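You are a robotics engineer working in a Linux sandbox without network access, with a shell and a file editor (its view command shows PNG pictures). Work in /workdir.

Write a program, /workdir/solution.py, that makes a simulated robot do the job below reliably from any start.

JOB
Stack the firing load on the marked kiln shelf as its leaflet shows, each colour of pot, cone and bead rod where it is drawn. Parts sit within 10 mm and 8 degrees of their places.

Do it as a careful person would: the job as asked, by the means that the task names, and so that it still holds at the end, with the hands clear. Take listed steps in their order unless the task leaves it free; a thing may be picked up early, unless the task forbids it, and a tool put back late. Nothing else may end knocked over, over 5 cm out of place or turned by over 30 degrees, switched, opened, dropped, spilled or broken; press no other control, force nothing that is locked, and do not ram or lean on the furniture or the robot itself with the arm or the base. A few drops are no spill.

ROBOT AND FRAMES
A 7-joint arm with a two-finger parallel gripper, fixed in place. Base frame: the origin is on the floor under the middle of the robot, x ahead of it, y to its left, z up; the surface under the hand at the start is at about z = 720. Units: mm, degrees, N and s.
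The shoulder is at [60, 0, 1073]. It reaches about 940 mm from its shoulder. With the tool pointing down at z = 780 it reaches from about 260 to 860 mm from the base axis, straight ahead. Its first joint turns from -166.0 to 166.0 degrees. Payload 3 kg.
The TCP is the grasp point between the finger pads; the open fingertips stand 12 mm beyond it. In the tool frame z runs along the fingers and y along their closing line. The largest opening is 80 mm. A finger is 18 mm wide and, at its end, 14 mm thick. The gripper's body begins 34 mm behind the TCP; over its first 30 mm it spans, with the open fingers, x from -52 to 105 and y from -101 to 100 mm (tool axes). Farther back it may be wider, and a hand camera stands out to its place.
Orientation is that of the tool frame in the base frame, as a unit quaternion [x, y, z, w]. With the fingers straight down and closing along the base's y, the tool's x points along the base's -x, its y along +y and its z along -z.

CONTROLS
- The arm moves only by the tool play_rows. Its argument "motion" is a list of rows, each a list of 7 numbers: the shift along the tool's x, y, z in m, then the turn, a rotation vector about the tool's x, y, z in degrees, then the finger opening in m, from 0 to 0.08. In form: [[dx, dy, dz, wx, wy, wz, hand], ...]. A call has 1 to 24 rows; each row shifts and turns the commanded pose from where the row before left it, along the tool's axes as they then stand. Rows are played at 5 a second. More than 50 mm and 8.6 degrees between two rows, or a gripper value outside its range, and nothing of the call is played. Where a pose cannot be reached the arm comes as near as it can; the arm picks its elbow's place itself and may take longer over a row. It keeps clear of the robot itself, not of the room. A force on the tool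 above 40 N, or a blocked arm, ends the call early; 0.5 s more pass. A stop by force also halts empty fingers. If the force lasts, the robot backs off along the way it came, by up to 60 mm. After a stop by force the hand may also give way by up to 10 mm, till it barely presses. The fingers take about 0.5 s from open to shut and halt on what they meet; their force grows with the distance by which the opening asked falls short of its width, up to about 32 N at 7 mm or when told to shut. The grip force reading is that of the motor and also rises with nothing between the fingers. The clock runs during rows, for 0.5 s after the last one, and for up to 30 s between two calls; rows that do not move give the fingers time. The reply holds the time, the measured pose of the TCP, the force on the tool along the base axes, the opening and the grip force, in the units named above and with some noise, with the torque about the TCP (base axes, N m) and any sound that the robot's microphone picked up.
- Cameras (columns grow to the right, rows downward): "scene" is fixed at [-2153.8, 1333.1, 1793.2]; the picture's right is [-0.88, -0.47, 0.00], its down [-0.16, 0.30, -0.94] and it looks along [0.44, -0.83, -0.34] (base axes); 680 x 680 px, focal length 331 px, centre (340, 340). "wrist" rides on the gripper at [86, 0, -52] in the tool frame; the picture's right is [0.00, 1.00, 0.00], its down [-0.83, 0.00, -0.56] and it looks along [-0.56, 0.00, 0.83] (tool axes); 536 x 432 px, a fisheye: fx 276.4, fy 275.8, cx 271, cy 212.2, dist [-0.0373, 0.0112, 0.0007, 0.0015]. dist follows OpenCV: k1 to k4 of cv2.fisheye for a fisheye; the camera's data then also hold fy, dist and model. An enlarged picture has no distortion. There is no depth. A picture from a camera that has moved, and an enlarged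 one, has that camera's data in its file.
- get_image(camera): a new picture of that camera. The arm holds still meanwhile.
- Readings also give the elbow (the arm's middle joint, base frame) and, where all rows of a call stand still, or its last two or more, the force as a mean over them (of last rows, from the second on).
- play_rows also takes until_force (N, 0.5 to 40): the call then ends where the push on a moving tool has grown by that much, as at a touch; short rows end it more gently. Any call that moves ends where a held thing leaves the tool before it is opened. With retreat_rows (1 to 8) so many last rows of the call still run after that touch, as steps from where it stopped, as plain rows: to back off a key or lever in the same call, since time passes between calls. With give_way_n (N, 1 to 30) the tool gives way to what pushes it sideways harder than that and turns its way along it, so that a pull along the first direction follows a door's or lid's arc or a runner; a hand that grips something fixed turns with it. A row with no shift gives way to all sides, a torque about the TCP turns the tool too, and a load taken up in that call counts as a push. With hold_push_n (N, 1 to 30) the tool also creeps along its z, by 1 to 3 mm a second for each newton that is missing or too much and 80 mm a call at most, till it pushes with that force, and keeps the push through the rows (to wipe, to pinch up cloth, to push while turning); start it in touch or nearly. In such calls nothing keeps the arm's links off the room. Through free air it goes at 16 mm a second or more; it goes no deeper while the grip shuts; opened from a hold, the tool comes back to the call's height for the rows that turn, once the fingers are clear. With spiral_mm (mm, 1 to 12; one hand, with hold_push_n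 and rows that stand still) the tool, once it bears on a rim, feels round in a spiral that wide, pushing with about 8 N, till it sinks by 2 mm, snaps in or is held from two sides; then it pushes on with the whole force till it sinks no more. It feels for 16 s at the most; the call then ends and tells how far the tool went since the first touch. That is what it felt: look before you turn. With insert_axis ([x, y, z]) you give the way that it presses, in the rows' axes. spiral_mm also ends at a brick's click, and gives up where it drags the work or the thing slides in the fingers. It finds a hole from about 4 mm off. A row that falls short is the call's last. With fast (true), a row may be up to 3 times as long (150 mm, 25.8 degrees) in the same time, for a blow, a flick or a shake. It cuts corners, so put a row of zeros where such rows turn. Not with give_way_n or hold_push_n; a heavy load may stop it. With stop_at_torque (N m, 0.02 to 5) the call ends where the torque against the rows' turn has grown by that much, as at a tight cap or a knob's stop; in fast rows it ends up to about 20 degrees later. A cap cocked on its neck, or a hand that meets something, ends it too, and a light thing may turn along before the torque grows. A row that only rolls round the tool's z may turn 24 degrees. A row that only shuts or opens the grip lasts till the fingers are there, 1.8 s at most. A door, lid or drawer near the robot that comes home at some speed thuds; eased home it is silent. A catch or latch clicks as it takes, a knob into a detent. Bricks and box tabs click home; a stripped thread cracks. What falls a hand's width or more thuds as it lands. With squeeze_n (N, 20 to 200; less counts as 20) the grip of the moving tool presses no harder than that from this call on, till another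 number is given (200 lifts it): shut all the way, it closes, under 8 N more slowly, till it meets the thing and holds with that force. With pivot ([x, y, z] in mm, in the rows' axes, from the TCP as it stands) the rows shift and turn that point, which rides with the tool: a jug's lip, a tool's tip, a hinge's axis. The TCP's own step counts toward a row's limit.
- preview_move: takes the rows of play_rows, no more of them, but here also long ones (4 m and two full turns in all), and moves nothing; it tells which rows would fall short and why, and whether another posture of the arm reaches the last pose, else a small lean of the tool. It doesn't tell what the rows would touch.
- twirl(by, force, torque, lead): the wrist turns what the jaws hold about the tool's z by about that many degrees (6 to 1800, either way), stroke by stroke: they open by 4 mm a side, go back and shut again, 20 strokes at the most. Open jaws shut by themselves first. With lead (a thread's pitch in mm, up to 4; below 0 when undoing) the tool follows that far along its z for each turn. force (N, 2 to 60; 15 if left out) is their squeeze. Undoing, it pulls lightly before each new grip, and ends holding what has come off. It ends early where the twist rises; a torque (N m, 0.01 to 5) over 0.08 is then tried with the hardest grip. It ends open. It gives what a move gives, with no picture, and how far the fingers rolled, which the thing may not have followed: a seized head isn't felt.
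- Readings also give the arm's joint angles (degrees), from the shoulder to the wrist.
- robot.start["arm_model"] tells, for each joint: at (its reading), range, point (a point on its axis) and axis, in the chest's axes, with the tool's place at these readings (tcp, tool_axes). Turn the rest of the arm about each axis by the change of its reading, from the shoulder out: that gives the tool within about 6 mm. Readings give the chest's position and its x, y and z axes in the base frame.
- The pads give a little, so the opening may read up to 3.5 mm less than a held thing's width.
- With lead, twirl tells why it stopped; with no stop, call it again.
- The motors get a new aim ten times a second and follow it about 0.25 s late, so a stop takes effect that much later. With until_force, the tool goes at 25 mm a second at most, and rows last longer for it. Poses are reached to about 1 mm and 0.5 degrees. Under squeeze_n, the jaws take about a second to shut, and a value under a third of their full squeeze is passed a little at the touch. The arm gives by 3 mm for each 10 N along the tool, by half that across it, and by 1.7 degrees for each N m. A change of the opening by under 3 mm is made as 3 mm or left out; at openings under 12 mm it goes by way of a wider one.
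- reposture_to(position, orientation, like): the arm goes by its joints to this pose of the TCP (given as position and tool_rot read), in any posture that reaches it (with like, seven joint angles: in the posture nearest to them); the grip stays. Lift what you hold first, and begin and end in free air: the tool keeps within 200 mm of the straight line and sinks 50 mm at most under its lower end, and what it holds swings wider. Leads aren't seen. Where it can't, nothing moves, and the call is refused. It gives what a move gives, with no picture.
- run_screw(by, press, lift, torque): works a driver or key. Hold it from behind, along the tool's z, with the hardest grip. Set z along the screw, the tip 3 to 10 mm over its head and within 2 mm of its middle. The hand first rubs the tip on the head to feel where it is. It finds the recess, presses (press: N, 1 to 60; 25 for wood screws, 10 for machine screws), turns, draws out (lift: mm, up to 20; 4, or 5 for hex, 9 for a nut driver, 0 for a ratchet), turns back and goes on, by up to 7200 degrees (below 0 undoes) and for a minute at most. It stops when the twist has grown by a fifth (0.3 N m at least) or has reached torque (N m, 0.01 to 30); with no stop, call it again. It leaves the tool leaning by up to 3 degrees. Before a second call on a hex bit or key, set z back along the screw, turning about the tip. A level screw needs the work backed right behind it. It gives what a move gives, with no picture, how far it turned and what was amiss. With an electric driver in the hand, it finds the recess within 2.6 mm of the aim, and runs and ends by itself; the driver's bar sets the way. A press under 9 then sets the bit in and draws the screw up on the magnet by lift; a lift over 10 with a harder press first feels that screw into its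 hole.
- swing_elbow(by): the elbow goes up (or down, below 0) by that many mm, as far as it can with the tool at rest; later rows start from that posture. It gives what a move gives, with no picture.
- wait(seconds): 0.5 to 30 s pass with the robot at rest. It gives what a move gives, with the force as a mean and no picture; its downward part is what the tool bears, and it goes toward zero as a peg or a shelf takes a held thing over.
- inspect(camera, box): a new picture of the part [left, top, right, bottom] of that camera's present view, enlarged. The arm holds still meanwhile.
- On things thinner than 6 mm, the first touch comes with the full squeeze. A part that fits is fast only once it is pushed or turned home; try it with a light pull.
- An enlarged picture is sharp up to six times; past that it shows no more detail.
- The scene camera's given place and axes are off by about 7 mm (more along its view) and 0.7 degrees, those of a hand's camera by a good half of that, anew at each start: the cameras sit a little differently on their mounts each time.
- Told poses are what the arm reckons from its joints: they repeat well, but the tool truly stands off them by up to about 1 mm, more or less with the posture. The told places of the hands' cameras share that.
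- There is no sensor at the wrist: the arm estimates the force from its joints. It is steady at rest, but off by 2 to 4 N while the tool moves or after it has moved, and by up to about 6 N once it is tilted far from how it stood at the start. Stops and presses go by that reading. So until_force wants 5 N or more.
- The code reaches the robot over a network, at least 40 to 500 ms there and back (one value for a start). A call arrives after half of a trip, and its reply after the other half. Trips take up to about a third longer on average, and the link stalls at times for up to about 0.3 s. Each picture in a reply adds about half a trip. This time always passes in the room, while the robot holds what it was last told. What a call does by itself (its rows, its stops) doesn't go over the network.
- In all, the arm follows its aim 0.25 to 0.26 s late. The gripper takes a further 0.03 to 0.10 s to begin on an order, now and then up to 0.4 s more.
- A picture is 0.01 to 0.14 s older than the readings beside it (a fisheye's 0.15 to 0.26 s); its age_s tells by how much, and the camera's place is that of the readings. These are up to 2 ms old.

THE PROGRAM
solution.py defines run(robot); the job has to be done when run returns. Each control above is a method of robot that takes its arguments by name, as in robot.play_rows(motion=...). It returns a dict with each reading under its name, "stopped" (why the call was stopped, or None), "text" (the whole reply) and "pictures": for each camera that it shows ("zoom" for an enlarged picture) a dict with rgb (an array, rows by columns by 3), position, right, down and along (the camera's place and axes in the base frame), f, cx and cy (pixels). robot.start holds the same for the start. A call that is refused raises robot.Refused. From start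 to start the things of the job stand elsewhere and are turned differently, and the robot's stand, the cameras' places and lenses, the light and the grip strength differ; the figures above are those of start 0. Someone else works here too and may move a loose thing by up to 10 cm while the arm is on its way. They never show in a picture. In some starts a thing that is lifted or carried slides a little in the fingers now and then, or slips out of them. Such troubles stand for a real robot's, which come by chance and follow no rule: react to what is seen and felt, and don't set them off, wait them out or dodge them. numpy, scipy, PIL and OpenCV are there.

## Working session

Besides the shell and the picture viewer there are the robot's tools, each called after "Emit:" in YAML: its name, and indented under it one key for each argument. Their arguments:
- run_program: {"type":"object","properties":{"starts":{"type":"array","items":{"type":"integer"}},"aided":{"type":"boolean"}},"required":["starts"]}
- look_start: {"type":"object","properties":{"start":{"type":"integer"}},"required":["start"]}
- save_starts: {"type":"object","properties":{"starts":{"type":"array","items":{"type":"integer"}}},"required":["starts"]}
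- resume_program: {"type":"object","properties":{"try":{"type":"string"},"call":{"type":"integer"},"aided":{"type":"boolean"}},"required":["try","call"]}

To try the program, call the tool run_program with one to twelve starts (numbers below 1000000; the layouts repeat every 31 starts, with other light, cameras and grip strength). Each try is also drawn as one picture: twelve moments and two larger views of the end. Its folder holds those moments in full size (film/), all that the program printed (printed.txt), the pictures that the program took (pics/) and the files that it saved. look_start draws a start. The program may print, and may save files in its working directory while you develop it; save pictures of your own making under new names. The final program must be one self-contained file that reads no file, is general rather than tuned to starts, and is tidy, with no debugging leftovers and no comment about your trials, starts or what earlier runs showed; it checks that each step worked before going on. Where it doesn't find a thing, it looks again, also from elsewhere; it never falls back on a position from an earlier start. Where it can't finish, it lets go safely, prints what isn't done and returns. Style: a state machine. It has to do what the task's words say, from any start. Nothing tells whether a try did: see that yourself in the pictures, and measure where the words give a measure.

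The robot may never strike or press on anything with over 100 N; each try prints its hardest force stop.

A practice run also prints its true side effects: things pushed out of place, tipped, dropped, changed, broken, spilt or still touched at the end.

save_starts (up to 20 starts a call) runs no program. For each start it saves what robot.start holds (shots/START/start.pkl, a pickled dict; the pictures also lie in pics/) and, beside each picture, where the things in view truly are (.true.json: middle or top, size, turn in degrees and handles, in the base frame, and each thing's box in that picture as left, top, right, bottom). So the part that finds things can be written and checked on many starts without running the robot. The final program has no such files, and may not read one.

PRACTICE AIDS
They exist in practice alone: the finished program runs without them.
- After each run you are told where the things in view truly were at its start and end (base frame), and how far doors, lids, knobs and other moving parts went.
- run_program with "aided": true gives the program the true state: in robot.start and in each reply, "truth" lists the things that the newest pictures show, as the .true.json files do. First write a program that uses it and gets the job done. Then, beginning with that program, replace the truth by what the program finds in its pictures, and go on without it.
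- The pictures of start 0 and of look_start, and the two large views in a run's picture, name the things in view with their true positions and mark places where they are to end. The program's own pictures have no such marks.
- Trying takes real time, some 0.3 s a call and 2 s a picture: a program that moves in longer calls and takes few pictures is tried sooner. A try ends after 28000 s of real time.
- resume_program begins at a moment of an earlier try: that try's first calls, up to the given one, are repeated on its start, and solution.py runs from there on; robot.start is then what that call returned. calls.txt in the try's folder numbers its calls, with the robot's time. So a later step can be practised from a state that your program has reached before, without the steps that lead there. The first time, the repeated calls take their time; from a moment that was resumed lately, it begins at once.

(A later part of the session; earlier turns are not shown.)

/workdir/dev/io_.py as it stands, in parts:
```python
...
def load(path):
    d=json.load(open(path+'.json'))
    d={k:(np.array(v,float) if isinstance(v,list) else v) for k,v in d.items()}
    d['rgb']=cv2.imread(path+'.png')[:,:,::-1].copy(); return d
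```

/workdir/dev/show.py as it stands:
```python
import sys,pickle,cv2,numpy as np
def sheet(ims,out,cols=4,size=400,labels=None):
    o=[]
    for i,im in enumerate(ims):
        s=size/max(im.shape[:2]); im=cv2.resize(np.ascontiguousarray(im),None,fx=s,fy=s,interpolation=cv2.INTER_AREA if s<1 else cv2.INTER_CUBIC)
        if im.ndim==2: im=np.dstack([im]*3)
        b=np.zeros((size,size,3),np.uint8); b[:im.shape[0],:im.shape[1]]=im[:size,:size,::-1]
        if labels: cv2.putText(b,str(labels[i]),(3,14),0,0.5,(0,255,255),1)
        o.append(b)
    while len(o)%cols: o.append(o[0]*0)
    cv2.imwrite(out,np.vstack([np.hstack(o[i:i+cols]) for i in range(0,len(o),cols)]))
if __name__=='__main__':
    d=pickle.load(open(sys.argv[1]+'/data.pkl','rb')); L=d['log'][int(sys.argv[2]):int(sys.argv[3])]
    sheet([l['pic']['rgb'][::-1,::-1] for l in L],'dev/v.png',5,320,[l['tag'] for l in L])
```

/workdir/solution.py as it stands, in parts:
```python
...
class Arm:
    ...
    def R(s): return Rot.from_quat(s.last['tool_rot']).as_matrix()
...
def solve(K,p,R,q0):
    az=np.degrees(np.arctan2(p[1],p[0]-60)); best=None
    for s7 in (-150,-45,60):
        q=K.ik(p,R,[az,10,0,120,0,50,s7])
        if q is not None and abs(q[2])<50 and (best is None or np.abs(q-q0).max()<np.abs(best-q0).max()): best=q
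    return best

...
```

Emit:
run_program:
  starts: [32,64,96,128,161,195,229,263]
  aided: true

```text
start 32: the program ran to its end; ended at 192 s after 147 calls; force stops 0; side effects: none; picture: runs/010_start32/film.png
truly, at the start (base frame, mm): kiln stilt middle [565.0, 218.0, 737.0], turned -32.0 degrees; little pink pot middle [704.0, 223.0, 749.0], turned -45.0 degrees; kiln stilt middle [642.0, 202.0, 737.0], turned 46.0 degrees; little blue pot middle [785.0, 78.0, 747.0], turned 148.0 degrees; kiln stilt middle [747.0, 165.0, 737.0], turned -164.0 degrees; little green pot middle [643.0, 283.0, 749.0], turned -45.0 degrees; tall kiln post middle [62.0, 498.0, 765.0], turned -158.0 degrees; tall kiln post middle [148.0, 523.0, 765.0], turned -49.0 degrees; tall kiln post middle [213.0, 439.0, 765.0], turned -86.0 degrees; plain kiln shelf middle [308.0, 541.0, 774.0], turned -45.0 degrees; cone holder middle [334.0, 257.0, 738.0], turned -93.0 degrees; red witness cone middle [267.0, 387.0, 759.0], turned -45.0 degrees; yellow witness cone middle [271.0, 334.0, 759.0], turned -45.0 degrees; grey witness cone middle [225.0, 345.0, 759.0], turned -45.0 degrees; bead rack middle [455.0, 154.0, 751.0], turned -76.0 degrees; orange bead rod middle [622.0, 49.0, 750.0], turned -45.0 degrees
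truly, at the end (base frame, mm): kiln stilt middle [565.0, 218.0, 737.0], turned -32.0 degrees; little pink pot middle [704.0, 223.0, 749.0], turned -45.0 degrees; kiln stilt middle [642.0, 202.0, 737.0], turned 46.0 degrees; little blue pot middle [785.0, 78.0, 747.0], turned 148.0 degrees; kiln stilt middle [747.0, 165.0, 737.0], turned -164.0 degrees; little green pot middle [643.0, 283.0, 749.0], turned -45.0 degrees; tall kiln post middle [62.0, 498.0, 765.0], turned -158.0 degrees; tall kiln post middle [148.0, 523.0, 765.0], turned -49.0 degrees; tall kiln post middle [213.0, 439.0, 765.0], turned -86.0 degrees; plain kiln shelf middle [308.0, 541.0, 774.0], turned -45.0 degrees; cone holder middle [334.0, 257.0, 738.0], turned -93.0 degrees; red witness cone middle [267.0, 387.0, 759.0], turned -45.0 degrees; yellow witness cone middle [271.0, 334.0, 759.0], turned -45.0 degrees; grey witness cone middle [225.0, 345.0, 759.0], turned -45.0 degrees; bead rack middle [455.0, 154.0, 751.0], turned -76.0 degrees; orange bead rod middle [622.0, 49.0, 750.0], turned -45.0 degrees

start 64: the program ran to its end; ended at 222 s after 147 calls; force stops 0; side effects: none; picture: runs/010_start64/film.png
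truly, at the start (base frame, mm): kiln stilt middle [638.0, 94.0, 737.0], turned 146.0 degrees; little pink pot middle [739.0, 117.0, 749.0], turned -45.0 degrees; kiln stilt middle [679.0, 33.0, 737.0], turned -170.0 degrees; little blue pot middle [830.0, 11.0, 749.0], turned -135.0 degrees; kiln stilt middle [733.0, -39.0, 737.0], turned -155.0 degrees; little green pot middle [667.0, 154.0, 749.0], turned 40.0 degrees; tall kiln post middle [176.0, 436.0, 765.0], turned 117.0 degrees; tall kiln post middle [43.0, 430.0, 732.0], turned 41.0 degrees; tall kiln post middle [216.0, 287.0, 765.0], turned -140.0 degrees; plain kiln shelf middle [343.0, 435.0, 774.0], turned -45.0 degrees; cone holder middle [446.0, 18.0, 738.0], turned 137.0 degrees; red witness cone middle [302.0, 281.0, 759.0], turned -45.0 degrees; yellow witness cone middle [306.0, 228.0, 759.0], turned -45.0 degrees; grey witness cone middle [260.0, 239.0, 759.0], turned -45.0 degrees; bead rack middle [556.0, 52.0, 751.0], turned -66.0 degrees; orange bead rod middle [658.0, -56.0, 750.0], turned -45.0 degrees
truly, at the end (base frame, mm): kiln stilt middle [638.0, 94.0, 737.0], turned 146.0 degrees; little pink pot middle [739.0, 117.0, 749.0], turned -45.0 degrees; kiln stilt middle [679.0, 33.0, 737.0], turned -170.0 degrees; little blue pot middle [830.0, 11.0, 749.0], turned -135.0 degrees; kiln stilt middle [733.0, -39.0, 737.0], turned -155.0 degrees; little green pot middle [667.0, 154.0, 749.0], turned 40.0 degrees; tall kiln post middle [176.0, 436.0, 765.0], turned 117.0 degrees; tall kiln post middle [43.0, 430.0, 732.0], turned 41.0 degrees; tall kiln post middle [216.0, 287.0, 765.0], turned -140.0 degrees; plain kiln shelf middle [343.0, 435.0, 774.0], turned -45.0 degrees; cone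 holder middle [446.0, 18.0, 738.0], turned 137.0 degrees; red witness cone middle [302.0, 281.0, 759.0], turned -45.0 degrees; yellow witness cone middle [306.0, 228.0, 759.0], turned -45.0 degrees; grey witness cone middle [260.0, 239.0, 759.0], turned -45.0 degrees; bead rack middle [556.0, 52.0, 751.0], turned -66.0 degrees; orange bead rod middle [658.0, -56.0, 750.0], turned -45.0 degrees

start 96: the program ran to its end; ended at 197 s after 153 calls; force stops 0; side effects: none; picture: runs/010_start96/film.png
truly, at the start (base frame, mm): kiln stilt middle [525.0, -60.0, 737.0], turned -129.0 degrees; little pink pot middle [812.0, 107.0, 749.0], turned 26.0 degrees; kiln stilt middle [714.0, 21.0, 737.0], turned -45.0 degrees; little blue pot middle [834.0, 21.0, 749.0], turned -45.0 degrees; kiln stilt middle [785.0, -85.0, 737.0], turned 147.0 degrees; little green pot middle [663.0, 103.0, 749.0], turned -169.0 degrees; tall kiln post middle [187.0, 439.0, 755.0], turned 19.0 degrees; tall kiln post middle [227.0, 522.0, 732.0], turned -131.0 degrees; tall kiln post middle [380.0, 141.0, 765.0], turned -92.0 degrees; plain kiln shelf middle [378.0, 400.0, 774.0], turned -45.0 degrees; cone holder middle [420.0, 81.0, 738.0], turned -133.0 degrees; red witness cone middle [338.0, 246.0, 759.0], turned -45.0 degrees; yellow witness cone middle [341.0, 193.0, 759.0], turned -45.0 degrees; grey witness cone middle [295.0, 203.0, 759.0], turned -45.0 degrees; bead rack middle [569.0, 7.0, 751.0], turned 131.0 degrees; orange bead rod middle [693.0, -92.0, 750.0], turned -45.0 degrees
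truly, at the end (base frame, mm): kiln stilt middle [525.0, -60.0, 737.0], turned -129.0 degrees; little pink pot middle [812.0, 107.0, 749.0], turned 26.0 degrees; kiln stilt middle [714.0, 21.0, 737.0], turned -45.0 degrees; little blue pot middle [834.0, 21.0, 749.0], turned -45.0 degrees; kiln stilt middle [785.0, -85.0, 737.0], turned 147.0 degrees; little green pot middle [663.0, 103.0, 749.0], turned -169.0 degrees; tall kiln post middle [187.0, 439.0, 755.0], turned 19.0 degrees; tall kiln post middle [227.0, 522.0, 732.0], turned -131.0 degrees; tall kiln post middle [380.0, 141.0, 765.0], turned -92.0 degrees; plain kiln shelf middle [378.0, 400.0, 774.0], turned -45.0 degrees; cone holder middle [420.0, 81.0, 738.0], turned -133.0 degrees; bead rack middle [569.0, 7.0, 751.0], turned 131.0 degrees; orange bead rod middle [693.0, -92.0, 750.0], turned -45.0 degrees; purple bead rod middle [658.0, -127.0, 750.0], turned -45.0 degrees; kiln board middle [516.0, 177.0, 745.0], turned -45.0 degrees; marked kiln shelf middle [548.0, 209.0, 734.0], turned -45.0 degrees

start 128: the program ran to its end; ended at 204 s after 147 calls; force stops 0; side effects: none; picture: runs/010_start128/film.png
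truly, at the start (base frame, mm): kiln stilt middle [617.0, 221.0, 737.0], turned 43.0 degrees; little pink pot middle [740.0, 240.0, 749.0], turned -78.0 degrees; kiln stilt middle [602.0, 149.0, 737.0], turned 23.0 degrees; little blue pot middle [798.0, 108.0, 749.0], turned -143.0 degrees; kiln stilt middle [725.0, 71.0, 737.0], turned 163.0 degrees; little green pot middle [644.0, 302.0, 749.0], turned -89.0 degrees; tall kiln post middle [54.0, 543.0, 755.0], turned -35.0 degrees; tall kiln post middle [192.0, 475.0, 765.0], turned 73.0 degrees; tall kiln post middle [185.0, 393.0, 765.0], turned 23.0 degrees; plain kiln shelf middle [307.0, 541.0, 774.0], turned -45.0 degrees; cone holder middle [281.0, 232.0, 735.0], turned 127.0 degrees; red witness cone middle [267.0, 387.0, 759.0], turned -45.0 degrees; yellow witness cone middle [270.0, 334.0, 759.0], turned -45.0 degrees; grey witness cone middle [225.0, 345.0, 759.0], turned -45.0 degrees; bead rack middle [472.0, 102.0, 751.0], turned -105.0 degrees; orange bead rod middle [622.0, 50.0, 750.0], turned -45.0 degrees
truly, at the end (base frame, mm): kiln stilt middle [617.0, 221.0, 737.0], turned 43.0 degrees; little pink pot middle [740.0, 240.0, 749.0], turned -78.0 degrees; kiln stilt middle [602.0, 149.0, 737.0], turned 23.0 degrees; little blue pot middle [798.0, 108.0, 749.0], turned -143.0 degrees; kiln stilt middle [725.0, 71.0, 737.0], turned 163.0 degrees; little green pot middle [644.0, 302.0, 749.0], turned -89.0 degrees; tall kiln post middle [54.0, 543.0, 755.0], turned -35.0 degrees; tall kiln post middle [192.0, 475.0, 765.0], turned 73.0 degrees; tall kiln post middle [185.0, 393.0, 765.0], turned 23.0 degrees; plain kiln shelf middle [307.0, 541.0, 774.0], turned -45.0 degrees; cone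 holder middle [281.0, 232.0, 735.0], turned 127.0 degrees; red witness cone middle [267.0, 387.0, 759.0], turned -45.0 degrees; yellow witness cone middle [270.0, 334.0, 759.0], turned -45.0 degrees; grey witness cone middle [225.0, 345.0, 759.0], turned -45.0 degrees; bead rack middle [472.0, 102.0, 751.0], turned -105.0 degrees; orange bead rod middle [622.0, 50.0, 750.0], turned -45.0 degrees

start 161: the program ran to its end; ended at 224 s after 147 calls; force stops 0; side effects: none; picture: runs/010_start161/film.png
truly, at the start (base frame, mm): kiln stilt middle [538.0, -101.0, 733.0], turned -29.0 degrees; little pink pot middle [805.0, 8.0, 739.0], turned -74.0 degrees; kiln stilt middle [619.0, 92.0, 737.0], turned 137.0 degrees; little blue pot middle [697.0, 65.0, 749.0], turned -143.0 degrees; kiln stilt middle [668.0, -4.0, 737.0], turned -139.0 degrees; little green pot middle [639.0, 229.0, 749.0], turned 59.0 degrees; tall kiln post middle [156.0, 340.0, 765.0], turned -92.0 degrees; tall kiln post middle [98.0, 407.0, 765.0], turned 102.0 degrees; tall kiln post middle [212.0, 354.0, 765.0], turned -40.0 degrees; plain kiln shelf middle [307.0, 470.0, 774.0], turned -45.0 degrees; cone holder middle [406.0, 42.0, 736.0], turned 147.0 degrees; red witness cone middle [267.0, 317.0, 759.0], turned -45.0 degrees; yellow witness cone middle [271.0, 264.0, 759.0], turned -45.0 degrees; grey witness cone middle [225.0, 274.0, 759.0], turned -45.0 degrees; bead rack middle [335.0, 181.0, 751.0], turned -118.0 degrees; orange bead rod middle [622.0, -21.0, 750.0], turned -45.0 degrees
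truly, at the end (base frame, mm): kiln stilt middle [538.0, -101.0, 733.0], turned -29.0 degrees; little pink pot middle [805.0, 8.0, 739.0], turned -74.0 degrees; kiln stilt middle [619.0, 92.0, 737.0], turned 137.0 degrees; little blue pot middle [697.0, 65.0, 749.0], turned -143.0 degrees; kiln stilt middle [668.0, -4.0, 737.0], turned -139.0 degrees; little green pot middle [639.0, 229.0, 749.0], turned 59.0 degrees; tall kiln post middle [156.0, 340.0, 765.0], turned -92.0 degrees; tall kiln post middle [98.0, 407.0, 765.0], turned 102.0 degrees; tall kiln post middle [212.0, 354.0, 765.0], turned -40.0 degrees; plain kiln shelf middle [307.0, 470.0, 774.0], turned -45.0 degrees; cone holder middle [406.0, 42.0, 736.0], turned 147.0 degrees; red witness cone middle [267.0, 317.0, 759.0], turned -45.0 degrees; yellow witness cone middle [271.0, 264.0, 759.0], turned -45.0 degrees; grey witness cone middle [225.0, 274.0, 759.0], turned -45.0 degrees; bead rack middle [335.0, 181.0, 751.0], turned -118.0 degrees; orange bead rod middle [622.0, -21.0, 750.0], turned -45.0 degrees

start 195: the program ran to its end; ended at 188 s after 147 calls; force stops 0; side effects: none; picture: runs/010_start195/film.png
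truly, at the start (base frame, mm): kiln stilt middle [279.0, 183.0, 737.0], turned 142.0 degrees; little pink pot middle [760.0, 110.0, 749.0], turned -166.0 degrees; kiln stilt middle [546.0, -95.0, 735.0], turned 163.0 degrees; little blue pot middle [756.0, -24.0, 746.0], turned 5.0 degrees; kiln stilt middle [680.0, 52.0, 737.0], turned -51.0 degrees; little green pot middle [603.0, 73.0, 749.0], turned -158.0 degrees; tall kiln post middle [89.0, 530.0, 755.0], turned -63.0 degrees; tall kiln post middle [147.0, 426.0, 765.0], turned 10.0 degrees; tall kiln post middle [174.0, 338.0, 765.0], turned -139.0 degrees; plain kiln shelf middle [308.0, 470.0, 774.0], turned -45.0 degrees; cone holder middle [387.0, 113.0, 738.0], turned 80.0 degrees; red witness cone middle [267.0, 317.0, 759.0], turned -45.0 degrees; yellow witness cone middle [271.0, 263.0, 759.0], turned -45.0 degrees; grey witness cone middle [225.0, 274.0, 759.0], turned -45.0 degrees; bead rack middle [468.0, 18.0, 751.0], turned -126.0 degrees; orange bead rod middle [622.0, -21.0, 750.0], turned -45.0 degrees
truly, at the end (base frame, mm): kiln stilt middle [279.0, 183.0, 737.0], turned 142.0 degrees; little pink pot middle [760.0, 110.0, 749.0], turned -166.0 degrees; kiln stilt middle [546.0, -95.0, 735.0], turned 163.0 degrees; little blue pot middle [756.0, -24.0, 746.0], turned 5.0 degrees; kiln stilt middle [680.0, 52.0, 737.0], turned -51.0 degrees; little green pot middle [603.0, 73.0, 749.0], turned -158.0 degrees; tall kiln post middle [89.0, 530.0, 755.0], turned -63.0 degrees; tall kiln post middle [147.0, 426.0, 765.0], turned 10.0 degrees; tall kiln post middle [174.0, 338.0, 765.0], turned -139.0 degrees; plain kiln shelf middle [308.0, 470.0, 774.0], turned -45.0 degrees; cone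 holder middle [387.0, 113.0, 738.0], turned 80.0 degrees; red witness cone middle [267.0, 317.0, 759.0], turned -45.0 degrees; yellow witness cone middle [271.0, 263.0, 759.0], turned -45.0 degrees; grey witness cone middle [225.0, 274.0, 759.0], turned -45.0 degrees; bead rack middle [468.0, 18.0, 751.0], turned -126.0 degrees; orange bead rod middle [622.0, -21.0, 750.0], turned -45.0 degrees

start 229: the program ran to its end; ended at 233 s after 153 calls; force stops 0; side effects: none; picture: runs/010_start229/film.png
truly, at the start (base frame, mm): kiln stilt middle [648.0, -355.0, 737.0], turned -108.0 degrees; little pink pot middle [747.0, -361.0, 749.0], turned 87.0 degrees; little blue pot middle [704.0, -463.0, 749.0], turned -114.0 degrees; kiln stilt middle [630.0, -462.0, 737.0], turned -150.0 degrees; little green pot middle [414.0, -338.0, 746.0], turned 114.0 degrees; tall kiln post middle [560.0, 332.0, 755.0], turned -164.0 degrees; tall kiln post middle [528.0, 191.0, 765.0], turned -63.0 degrees; tall kiln post middle [542.0, 41.0, 765.0], turned 40.0 degrees; plain kiln shelf middle [650.0, 165.0, 774.0], turned -90.0 degrees; cone holder middle [414.0, -91.0, 734.0], turned -88.0 degrees; red witness cone middle [513.0, 85.0, 759.0], turned -90.0 degrees; yellow witness cone middle [478.0, 45.0, 759.0], turned -90.0 degrees; grey witness cone middle [453.0, 85.0, 759.0], turned -90.0 degrees; bead rack middle [500.0, -255.0, 751.0], turned -90.0 degrees; orange bead rod middle [525.0, -405.0, 750.0], turned -90.0 degrees; purple bead rod middle [475.0, -405.0, 750.0], turned -90.0 degrees
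truly, at the end (base frame, mm): kiln stilt middle [648.0, -355.0, 737.0], turned -108.0 degrees; little pink pot middle [747.0, -361.0, 749.0], turned 87.0 degrees; kiln stilt middle [418.0, -417.0, 735.0], turned 96.0 degrees; little blue pot middle [704.0, -463.0, 749.0], turned -114.0 degrees; kiln stilt middle [630.0, -462.0, 737.0], turned -150.0 degrees; little green pot middle [414.0, -338.0, 746.0], turned 114.0 degrees; tall kiln post middle [560.0, 332.0, 755.0], turned -164.0 degrees; tall kiln post middle [528.0, 191.0, 765.0], turned -63.0 degrees; tall kiln post middle [542.0, 41.0, 765.0], turned 40.0 degrees; plain kiln shelf middle [650.0, 165.0, 774.0], turned -90.0 degrees; cone holder middle [414.0, -91.0, 734.0], turned -88.0 degrees; red witness cone middle [513.0, 85.0, 759.0], turned -90.0 degrees; yellow witness cone middle [478.0, 45.0, 759.0], turned -90.0 degrees; grey witness cone middle [453.0, 85.0, 759.0], turned -90.0 degrees; bead rack middle [500.0, -255.0, 751.0], turned -90.0 degrees; orange bead rod middle [525.0, -405.0, 750.0], turned -90.0 degrees

start 263: the program ran to its end; ended at 228 s after 153 calls; force stops 0; side effects: none; picture: runs/010_start263/film.png
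truly, at the start (base frame, mm): kiln stilt middle [624.0, 192.0, 737.0], turned 114.0 degrees; little pink pot middle [805.0, 176.0, 739.0], turned -100.0 degrees; kiln stilt middle [570.0, -131.0, 733.0], turned -38.0 degrees; little blue pot middle [739.0, 12.0, 749.0], turned 163.0 degrees; kiln stilt middle [675.0, 95.0, 737.0], turned 144.0 degrees; little green pot middle [445.0, -7.0, 745.0], turned -82.0 degrees; tall kiln post middle [179.0, 390.0, 765.0], turned -23.0 degrees; tall kiln post middle [164.0, 502.0, 765.0], turned 18.0 degrees; tall kiln post middle [363.0, 333.0, 765.0], turned 138.0 degrees; plain kiln shelf middle [308.0, 470.0, 774.0], turned -45.0 degrees; cone holder middle [392.0, 119.0, 738.0], turned 89.0 degrees; red witness cone middle [267.0, 317.0, 759.0], turned -45.0 degrees; yellow witness cone middle [271.0, 263.0, 759.0], turned -45.0 degrees; grey witness cone middle [225.0, 274.0, 759.0], turned -45.0 degrees; bead rack middle [540.0, 109.0, 751.0], turned -151.0 degrees; orange bead rod middle [622.0, -21.0, 750.0], turned -45.0 degrees
truly, at the end (base frame, mm): kiln stilt middle [624.0, 192.0, 737.0], turned 114.0 degrees; little pink pot middle [805.0, 176.0, 739.0], turned -100.0 degrees; kiln stilt middle [570.0, -131.0, 733.0], turned -38.0 degrees; little blue pot middle [739.0, 12.0, 749.0], turned 163.0 degrees; kiln stilt middle [675.0, 95.0, 737.0], turned 144.0 degrees; little green pot middle [445.0, -7.0, 745.0], turned -82.0 degrees; tall kiln post middle [179.0, 390.0, 765.0], turned -23.0 degrees; tall kiln post middle [164.0, 502.0, 765.0], turned 18.0 degrees; tall kiln post middle [363.0, 333.0, 765.0], turned 138.0 degrees; plain kiln shelf middle [308.0, 470.0, 774.0], turned -45.0 degrees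; cone holder middle [392.0, 119.0, 738.0], turned 89.0 degrees; red witness cone middle [267.0, 317.0, 759.0], turned -45.0 degrees; yellow witness cone middle [271.0, 263.0, 759.0], turned -45.0 degrees; bead rack middle [540.0, 109.0, 751.0], turned -151.0 degrees; orange bead rod middle [622.0, -21.0, 750.0], turned -45.0 degrees; purple bead rod middle [587.0, -57.0, 750.0], turned -45.0 degrees
```

```bash
cd /workdir; mkdir -p src
cat > dev/build.sh <<'E'
#!/bin/bash
cd /workdir; cat src/*.py > ${1:-solution.py}; python3 -m py_compile ${1:-solution.py} && wc -l ${1:-solution.py}
E
chmod +x dev/build.sh
cat > dev/lib.py <<'E'
import glob,pickle,sys,time,os
for _f in sorted(glob.glob('/workdir/src/*.py')): exec(compile(open(_f).read(),_f,'exec'))
from show import sheet
np.set_printoptions(precision=2,suppress=True,linewidth=170)
DATA=sorted(glob.glob('/workdir/runs/0[01][09]_*/data.pkl'))
def data(i): return pickle.load(open(DATA[i],'rb'))
E
cat > src/00_head.py <<'E'
"""Stack a firing load on the marked kiln shelf, as the leaflet behind it shows.

The hand camera finds the marked shelf, is calibrated on its marks, reads the leaflet and surveys
the bench. A state machine then takes the parts one by one in the leaflet's order: it measures the
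part, plans a grasp that is clear of everything else, measures the part again in the fingers, sets
it down and checks where it came to rest. Lengths are in mm, angles in degrees, poses are 4 x 4.
"""
import itertools

import cv2
import numpy as np
from scipy.spatial import ConvexHull
from scipy.spatial.transform import Rotation

X, Y, Z = np.eye(3)


class Trouble(Exception):
    """A step did not work out; the state machine looks again and tries anew."""


# ---------------------------------------------------------------------------------- geometry

def unit(a):
    a = np.asarray(a, float)
    return a / (np.linalg.norm(a, axis=-1, keepdims=True) + 1e-12)


def turn(axis, degrees):
    return Rotation.from_rotvec(unit(axis) * degrees, degrees=True).as_matrix()


def turn_vector(R):
    return Rotation.from_matrix(R[:3, :3]).as_rotvec(degrees=True)


def pose(position=(0, 0, 0), R=None):
    T = np.eye(4)
    T[:3, 3] = position
    if R is not None:
        T[:3, :3] = R
    return T


def flat(x, y, z, yaw=0.0):
    return pose((x, y, z), turn(Z, yaw))


def invert(T):
    return pose(-T[:3, :3].T @ T[:3, 3], T[:3, :3].T)


def apply(T, points):
    return np.asarray(points, float) @ T[:3, :3].T + T[:3, 3]


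def shifted(T, step):
    return pose(T[:3, 3] + step, T[:3, :3])


def nudged(T, step):
    """T shifted by step[:3] and turned about its own origin by step[3:], along the outer axes."""
    return pose(T[:3, 3] + step[:3], Rotation.from_rotvec(step[3:], degrees=True).as_matrix() @ T[:3, :3])


def difference(A, B):
    """The step that takes A to B."""
    return np.r_[B[:3, 3] - A[:3, 3], turn_vector(B[:3, :3] @ A[:3, :3].T)]


def between(A, B, share):
    return nudged(A, difference(A, B) * share)


def distance(A, B):
    return float(np.linalg.norm(A[:3, 3] - B[:3, 3]))


def angle(a, b):
    return float(np.degrees(np.arccos(np.clip(unit(a) @ unit(b), -1, 1))))


def bearing(v):
    return float(np.degrees(np.arctan2(v[1], v[0])))


def tool_axes(heading, pitch=0.0):
    """Fingers down, then tipped by pitch toward the heading; the camera looks along the heading."""
    return turn(Z, heading) @ turn(Y, 180 - pitch)


E
cat > src/20_view.py <<'E'
# ---------------------------------------------------------------------------------- pictures

class View:
    """A picture of the hand camera with the place it was taken from."""

    def __init__(self, picture, tool, opening, correction):
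        self.rgb = picture["rgb"]
        axes = np.array([picture["right"], picture["down"], picture["along"]]).T
        self.told = pose(picture["position"], Rotation.from_matrix(axes).as_matrix())
        self.focal = np.array([picture["f"], picture.get("fy", picture["f"])])
        self.centre = np.array([picture["cx"], picture["cy"]]) - 0.5
        self.dist = picture.get("dist")
        self.tool, self.opening, self.correction = tool, opening, correction
        self._tones = {}

    @property
    def camera(self):
        return self.told @ self.correction

    @property
    def eye(self):
        return self.camera[:3, 3]

    def _stretch(self, t):
        k, t2 = self.dist, t * t
        return 1 + t2 * (k[0] + t2 * (k[1] + t2 * (k[2] + t2 * k[3])))

    def project(self, points, camera=None):
        p = apply(invert(self.camera if camera is None else camera), points)
        if self.dist is None:
            return p[..., :2] / np.maximum(p[..., 2:], 1e-3) * self.focal + self.centre
        r = np.linalg.norm(p[..., :2], axis=-1, keepdims=True) + 1e-9
        t = np.arctan2(r, p[..., 2:])
        return p[..., :2] / r * t * self._stretch(t) * self.focal + self.centre

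    def covers(self, uv, margin=2):
        height, width = self.rgb.shape[:2]
        inside = np.all((uv > margin) & (uv < np.array([width, height]) - 1 - margin), axis=-1)
        if self.dist is not None:
            inside &= np.linalg.norm((uv - self.centre) / self.focal, axis=-1) < 1.0
        return inside

    def pixel_size(self, point):
        return float(np.linalg.norm(point - self.eye) / self.focal[0])

    def tones(self, blur):
        """Log brightness and two log colour ratios, smoothed by about so many pixels."""
        level = int(np.clip(round(2 * np.log2(max(blur, 0.1))), -1, 6))
        if level not in self._tones:
            smooth = cv2.GaussianBlur(self.rgb.astype(np.float32), (0, 0), 2 ** (level / 2))
            self._tones[level] = tones_of(smooth)
        return self._tones[level]


def tones_of(rgb):
    r, g, b = np.moveaxis(np.log(np.asarray(rgb, np.float32) + 8), -1, 0)
    return np.stack([(r + g + b) / 3, r - g, g - b], -1)


def sample(image, uv):
    """The image at the points uv, an array of any shape that ends in 2."""
    grid = uv.reshape(uv.shape[0], -1, 2).astype(np.float32)
    values = cv2.remap(image, grid, None, cv2.INTER_LINEAR, borderMode=cv2.BORDER_REPLICATE)
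    return values.reshape(uv.shape[:-1] + image.shape[2:])


def find_edges(view, points, tangents, reach, lines=False):
    """Search across model edges, up to reach pixels, for a step in colour or for a dark line.

    Returns the points' pixels, the search directions, how far along these the edges lie and how
    distinct they are, from 0 to 1."""
    uv = view.project(points)
    along = unit(view.project(points + 0.3 * tangents) - uv)
    across = along[:, ::-1] * [-1, 1]
    step = max(reach / 7, 0.7)
    count = int(np.ceil(reach / step)) + 2
    offsets = np.arange(-count - 2, count + 3) * step
    sideways = np.array([-2, -1, 0, 1, 2]) * max(step, 1.3)
    grid = (uv[:, None, None] + offsets[None, :, None, None] * across[:, None, None]
            + sideways[None, None, :, None] * along[:, None, None])
    profile = sample(view.tones(0.8 * step), grid).mean(2)
    if lines:
        light = profile[..., 0]
        contrast = np.maximum((light[:, :-4] + light[:, 4:]) / 2 - light[:, 2:-2], 0)
    else:
        contrast = np.linalg.norm((profile[:, 3:-1] - profile[:, 1:-3]) * [1.0, 3.0, 1.6], axis=-1)
    offsets = offsets[2:-2]
    strength = contrast / (contrast + 0.07)
    peak = (contrast[:, 1:-1] >= contrast[:, :-2]) & (contrast[:, 1:-1] >= contrast[:, 2:])
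    merit = peak * strength[:, 1:-1] ** 2 * np.exp(-0.5 * (offsets[1:-1] / reach) ** 2)
    best, rows = merit.argmax(1) + 1, np.arange(len(uv))
    a, b, c = (contrast[rows, best + k] for k in (-1, 0, 1))
    found = offsets[best] + step * np.clip(0.5 * (a - c) / np.minimum(a - 2 * b + c, -1e-6), -0.5, 0.5)
    return uv, across, found, strength[rows, best] ** 2 * (merit.max(1) > 0) * view.covers(uv)


def robust_step(jacobian, misfit, weight, scale, stiffness, pull):
    """A least-squares step that discounts outliers; stiffness and pull state what is known before."""
    step = np.zeros(jacobian.shape[1])
    for widen in (3.0, 2.0, 1.4, 1.0, 1.0):
        w = weight / (1 + ((misfit - jacobian @ step) / (scale * widen)) ** 2) ** 2 / scale ** 2
        step = np.linalg.solve((jacobian.T * w) @ jacobian + stiffness,
                               (jacobian.T * w) @ misfit + stiffness @ pull)
    return step


def derivatives(function, size, across):
    """How far pixels move along their search directions for each of a function's parameters."""
    at_rest = function(np.zeros(size))
    return np.stack([((function(0.02 * e) - at_rest) * across).sum(1) / 0.02 for e in np.eye(size)], 1)


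E
cat > dev/t_rect.py <<'E'
from lib import *
d=data(1); l=[l for l in d['log'] if l['tag']=='cal'][0]
v=View(l['pic'],pose(l['p'],l['R']),80,np.eye(4))
S=flat(*d['m'],d['yaw'])
g=np.arange(-100,100,0.2); uu,vv=np.meshgrid(g,-g)
im=sample(v.rgb,v.project(apply(S,np.stack([uu,vv,uu*0],-1))))
gray=im.mean(2); 
m=(cv2.morphologyEx(gray,cv2.MORPH_BLACKHAT,np.ones((15,15)))>40).astype(np.uint8)
n,lab,st,ce=cv2.connectedComponentsWithStats(m)
for i in range(1,n):
    if st[i,4]>1500 and st[i,2]<400:
        p=np.stack([uu[lab==i],vv[lab==i]],1); c=(p.min(0)+p.max(0))/2; print(c,p.max(0)-p.min(0),np.linalg.norm(p-c,axis=1).mean(),np.abs(p-c).max(1).mean())
w=(gray>170); print(uu[500][w[500]][[0,-1]],vv[:,350][w[:,350]][[0,-1]])
E
cd dev; python3 t_rect.py
```

```text
[ 2.3 71.7] [31. 31.] 16.73081034666901 14.592012097491759
[-52.6  33.2] [47.6 46.8] 22.69153304814295 20.472199041879446
[56.9 33. ] [47.  46.8] 22.574710936287083 20.371051004637074
[  2.  -37.9] [46.8 47. ] 22.592721107739724 20.392240978783008
[-66.9 -66.2] [31.  30.8] 16.704172672484518 14.548037763791399
[ 70.9 -66.4] [31.  30.8] 16.68989428604817 14.564384572799618
[-88.4  92.4] [ 93.2 -87.8]
```

```bash
cd /workdir; cat > src/30_shelf.py <<'E'
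# ---------------------------------------------------------------------------------- marked shelf

def ring(radius, count, centre=(0, 0, 0), phase=0.0):
    t = np.radians(phase) + np.arange(count) * 2 * np.pi / count
    return np.stack([radius * np.cos(t), radius * np.sin(t), 0 * t], 1) + centre


def mark_points():
    """Points on the printed rings and squares, with the lines' directions."""
    points, tangents = [], []
    for centre in RINGS.values():
        spokes = ring(1, 36)
        points.append(spokes * RING_RADIUS + (*centre, 0))
        tangents.append(np.cross(Z, spokes))
    for centre, side in itertools.product(SQUARES, ring(1, 4)):
        along = np.cross(Z, side)
        points.append(side * SQUARE_HALF + np.linspace(-10, 10, 7)[:, None] * along + (*centre, 0))
        tangents.append(np.tile(along, (7, 1)))
    return np.vstack(points), np.vstack(tangents)


def spot_marks(view, height):
    """The pose at which the marks match the picture best, and how well, from 0 to 1."""
    cell, half = 2.5, 42
    origin = np.array([-150.0, -850.0])
    xs, ys = np.meshgrid(np.arange(480) * cell + origin[0], np.arange(720) * cell + origin[1])
    uv = view.project(np.stack([xs, ys, np.full_like(xs, height)], -1))
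    light = sample(view.tones(0.7)[..., 0], uv)
    lines = cv2.morphologyEx(light, cv2.MORPH_BLACKHAT, np.ones((5, 5))) * view.covers(uv)
    lines = cv2.GaussianBlur(np.minimum(lines, 0.25).astype(np.float32), (0, 0), 1.0)
    lines += np.random.default_rng(0).normal(0, 0.01, lines.shape).astype(np.float32)
    best = (0.0, None)
    for yaw in range(0, 360, 3):
        stencil = np.zeros((2 * half + 1,) * 2, np.float32)
        at = np.rint(mark_points()[0] @ turn(Z, yaw).T / cell).astype(int) + half
        stencil[at[:, 1], at[:, 0]] = 1
        match = cv2.matchTemplate(lines, cv2.GaussianBlur(stencil, (0, 0), 1.2), cv2.TM_CCOEFF_NORMED)
        _, score, _, corner = cv2.minMaxLoc(match)
        if score > best[0]:
            best = (score, flat(*(origin + (np.array(corner) + half) * cell), height, yaw))
    return best


def calibrate(views, shelf, correction):
    """Fit the shelf's pose and the camera's error of mounting to several views of the marks.

    Each view may also be a little off by itself, as the arm's own reckoning is. Returns the shelf's
    pose and the share of the marks that lie where they should; correction is changed in place."""
    points, tangents = mark_points()
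    spread = np.r_[[6.0] * 3, [0.7] * 3, 50, 50, 50, 20, ([0.4] * 3 + [0.04] * 3) * len(views)]
    stiffness, state = np.diag(spread ** -2.0), np.zeros(len(spread))

    def placed(x):
        return nudged(shelf, np.r_[x[6:9], 0, 0, x[9]])

    def camera(view, x):
        return view.told @ nudged(np.eye(4), x[:6] + x[10:])

    for reach in (12, 12, 10, 8, 6, 4, 3, 2, 1.5, 1.2):
        jacobians, misfits, weights = [], [], []
        for i, view in enumerate(views):
            own = np.r_[0:10, 10 + 6 * i:16 + 6 * i]
            x, mm = state[own], view.pixel_size(shelf[:3, 3])
            correction[:] = nudged(np.eye(4), x[:6] + x[10:])
            _, across, found, weight = find_edges(view, apply(placed(x), points),
                                                  tangents @ placed(x)[:3, :3].T, reach / mm, lines=True)
            jacobian = np.zeros((len(points), len(state)))
            jacobian[:, own] = derivatives(
                lambda dx: view.project(apply(placed(x + dx), points), camera(view, x + dx)), 16, across)
            jacobians.append(jacobian * mm)
            misfits.append(found * mm)
            weights.append(weight)
        misfit, weight = np.concatenate(misfits), np.concatenate(weights)
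        state += robust_step(np.vstack(jacobians), misfit, weight / 4, reach / 4, stiffness, -state)
    correction[:] = nudged(np.eye(4), state[:6])
    return placed(state), float(np.mean((np.abs(misfit) < 0.5) & (weight > 0.3)))


E
cat > src/10_shapes.py <<'E'
RINGS = {"left": (-54.0, 30.0), "right": (54.0, 30.0), "front": (0.0, -40.0)}
SQUARES = ((0.0, 68.5), (68.5, -68.5), (-68.5, -68.5))
RING_RADIUS, SQUARE_HALF = 22.5, 14.5
E
cat > dev/t_cal.py <<'E'
from lib import *
import lib
for i in range(len(DATA)):
    d=data(i); C=np.eye(4)
    V=lambda tag:[View(l['pic'],pose(l['p'],l['R']),80,C) for l in d['log'] if l['tag']==tag]
    t=time.time(); sp=[spot_marks(v,739) for v in V('over')]; t1=time.time()-t
    S=max(sp,key=lambda s:s[0])[1]
    vs=V('cal'); S2,q=calibrate(vs,S,C)
    print(i,len(vs),np.round([s[0] for s in sp],2),S[:3,3]-d['m'],'->',S2[:3,3]-d['m'],round(bearing(S2[:3,0])-d['yaw'],2),round(q,2),difference(np.eye(4),C),round(t1,1),round(time.time()-t,1))
    pickle.dump((S2,C),open(f'cal{i}.pkl','wb'))
E
cd dev; python3 t_cal.py
```

```text
Traceback (most recent call last):
  File "/workdir/dev/t_cal.py", line 6, in <module>
    t=time.time(); sp=[spot_marks(v,739) for v in V('over')]; t1=time.time()-t
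                       ~~~~~~~~~~^^^^^^^
  File "/workdir/src/30_shelf.py", line 36, in spot_marks
    stencil[at[:, 1], at[:, 0]] = 1
    ~~~~~~~^^^^^^^^^^^^^^^^^^^^
IndexError: index 85 is out of bounds for axis 1 with size 85
```

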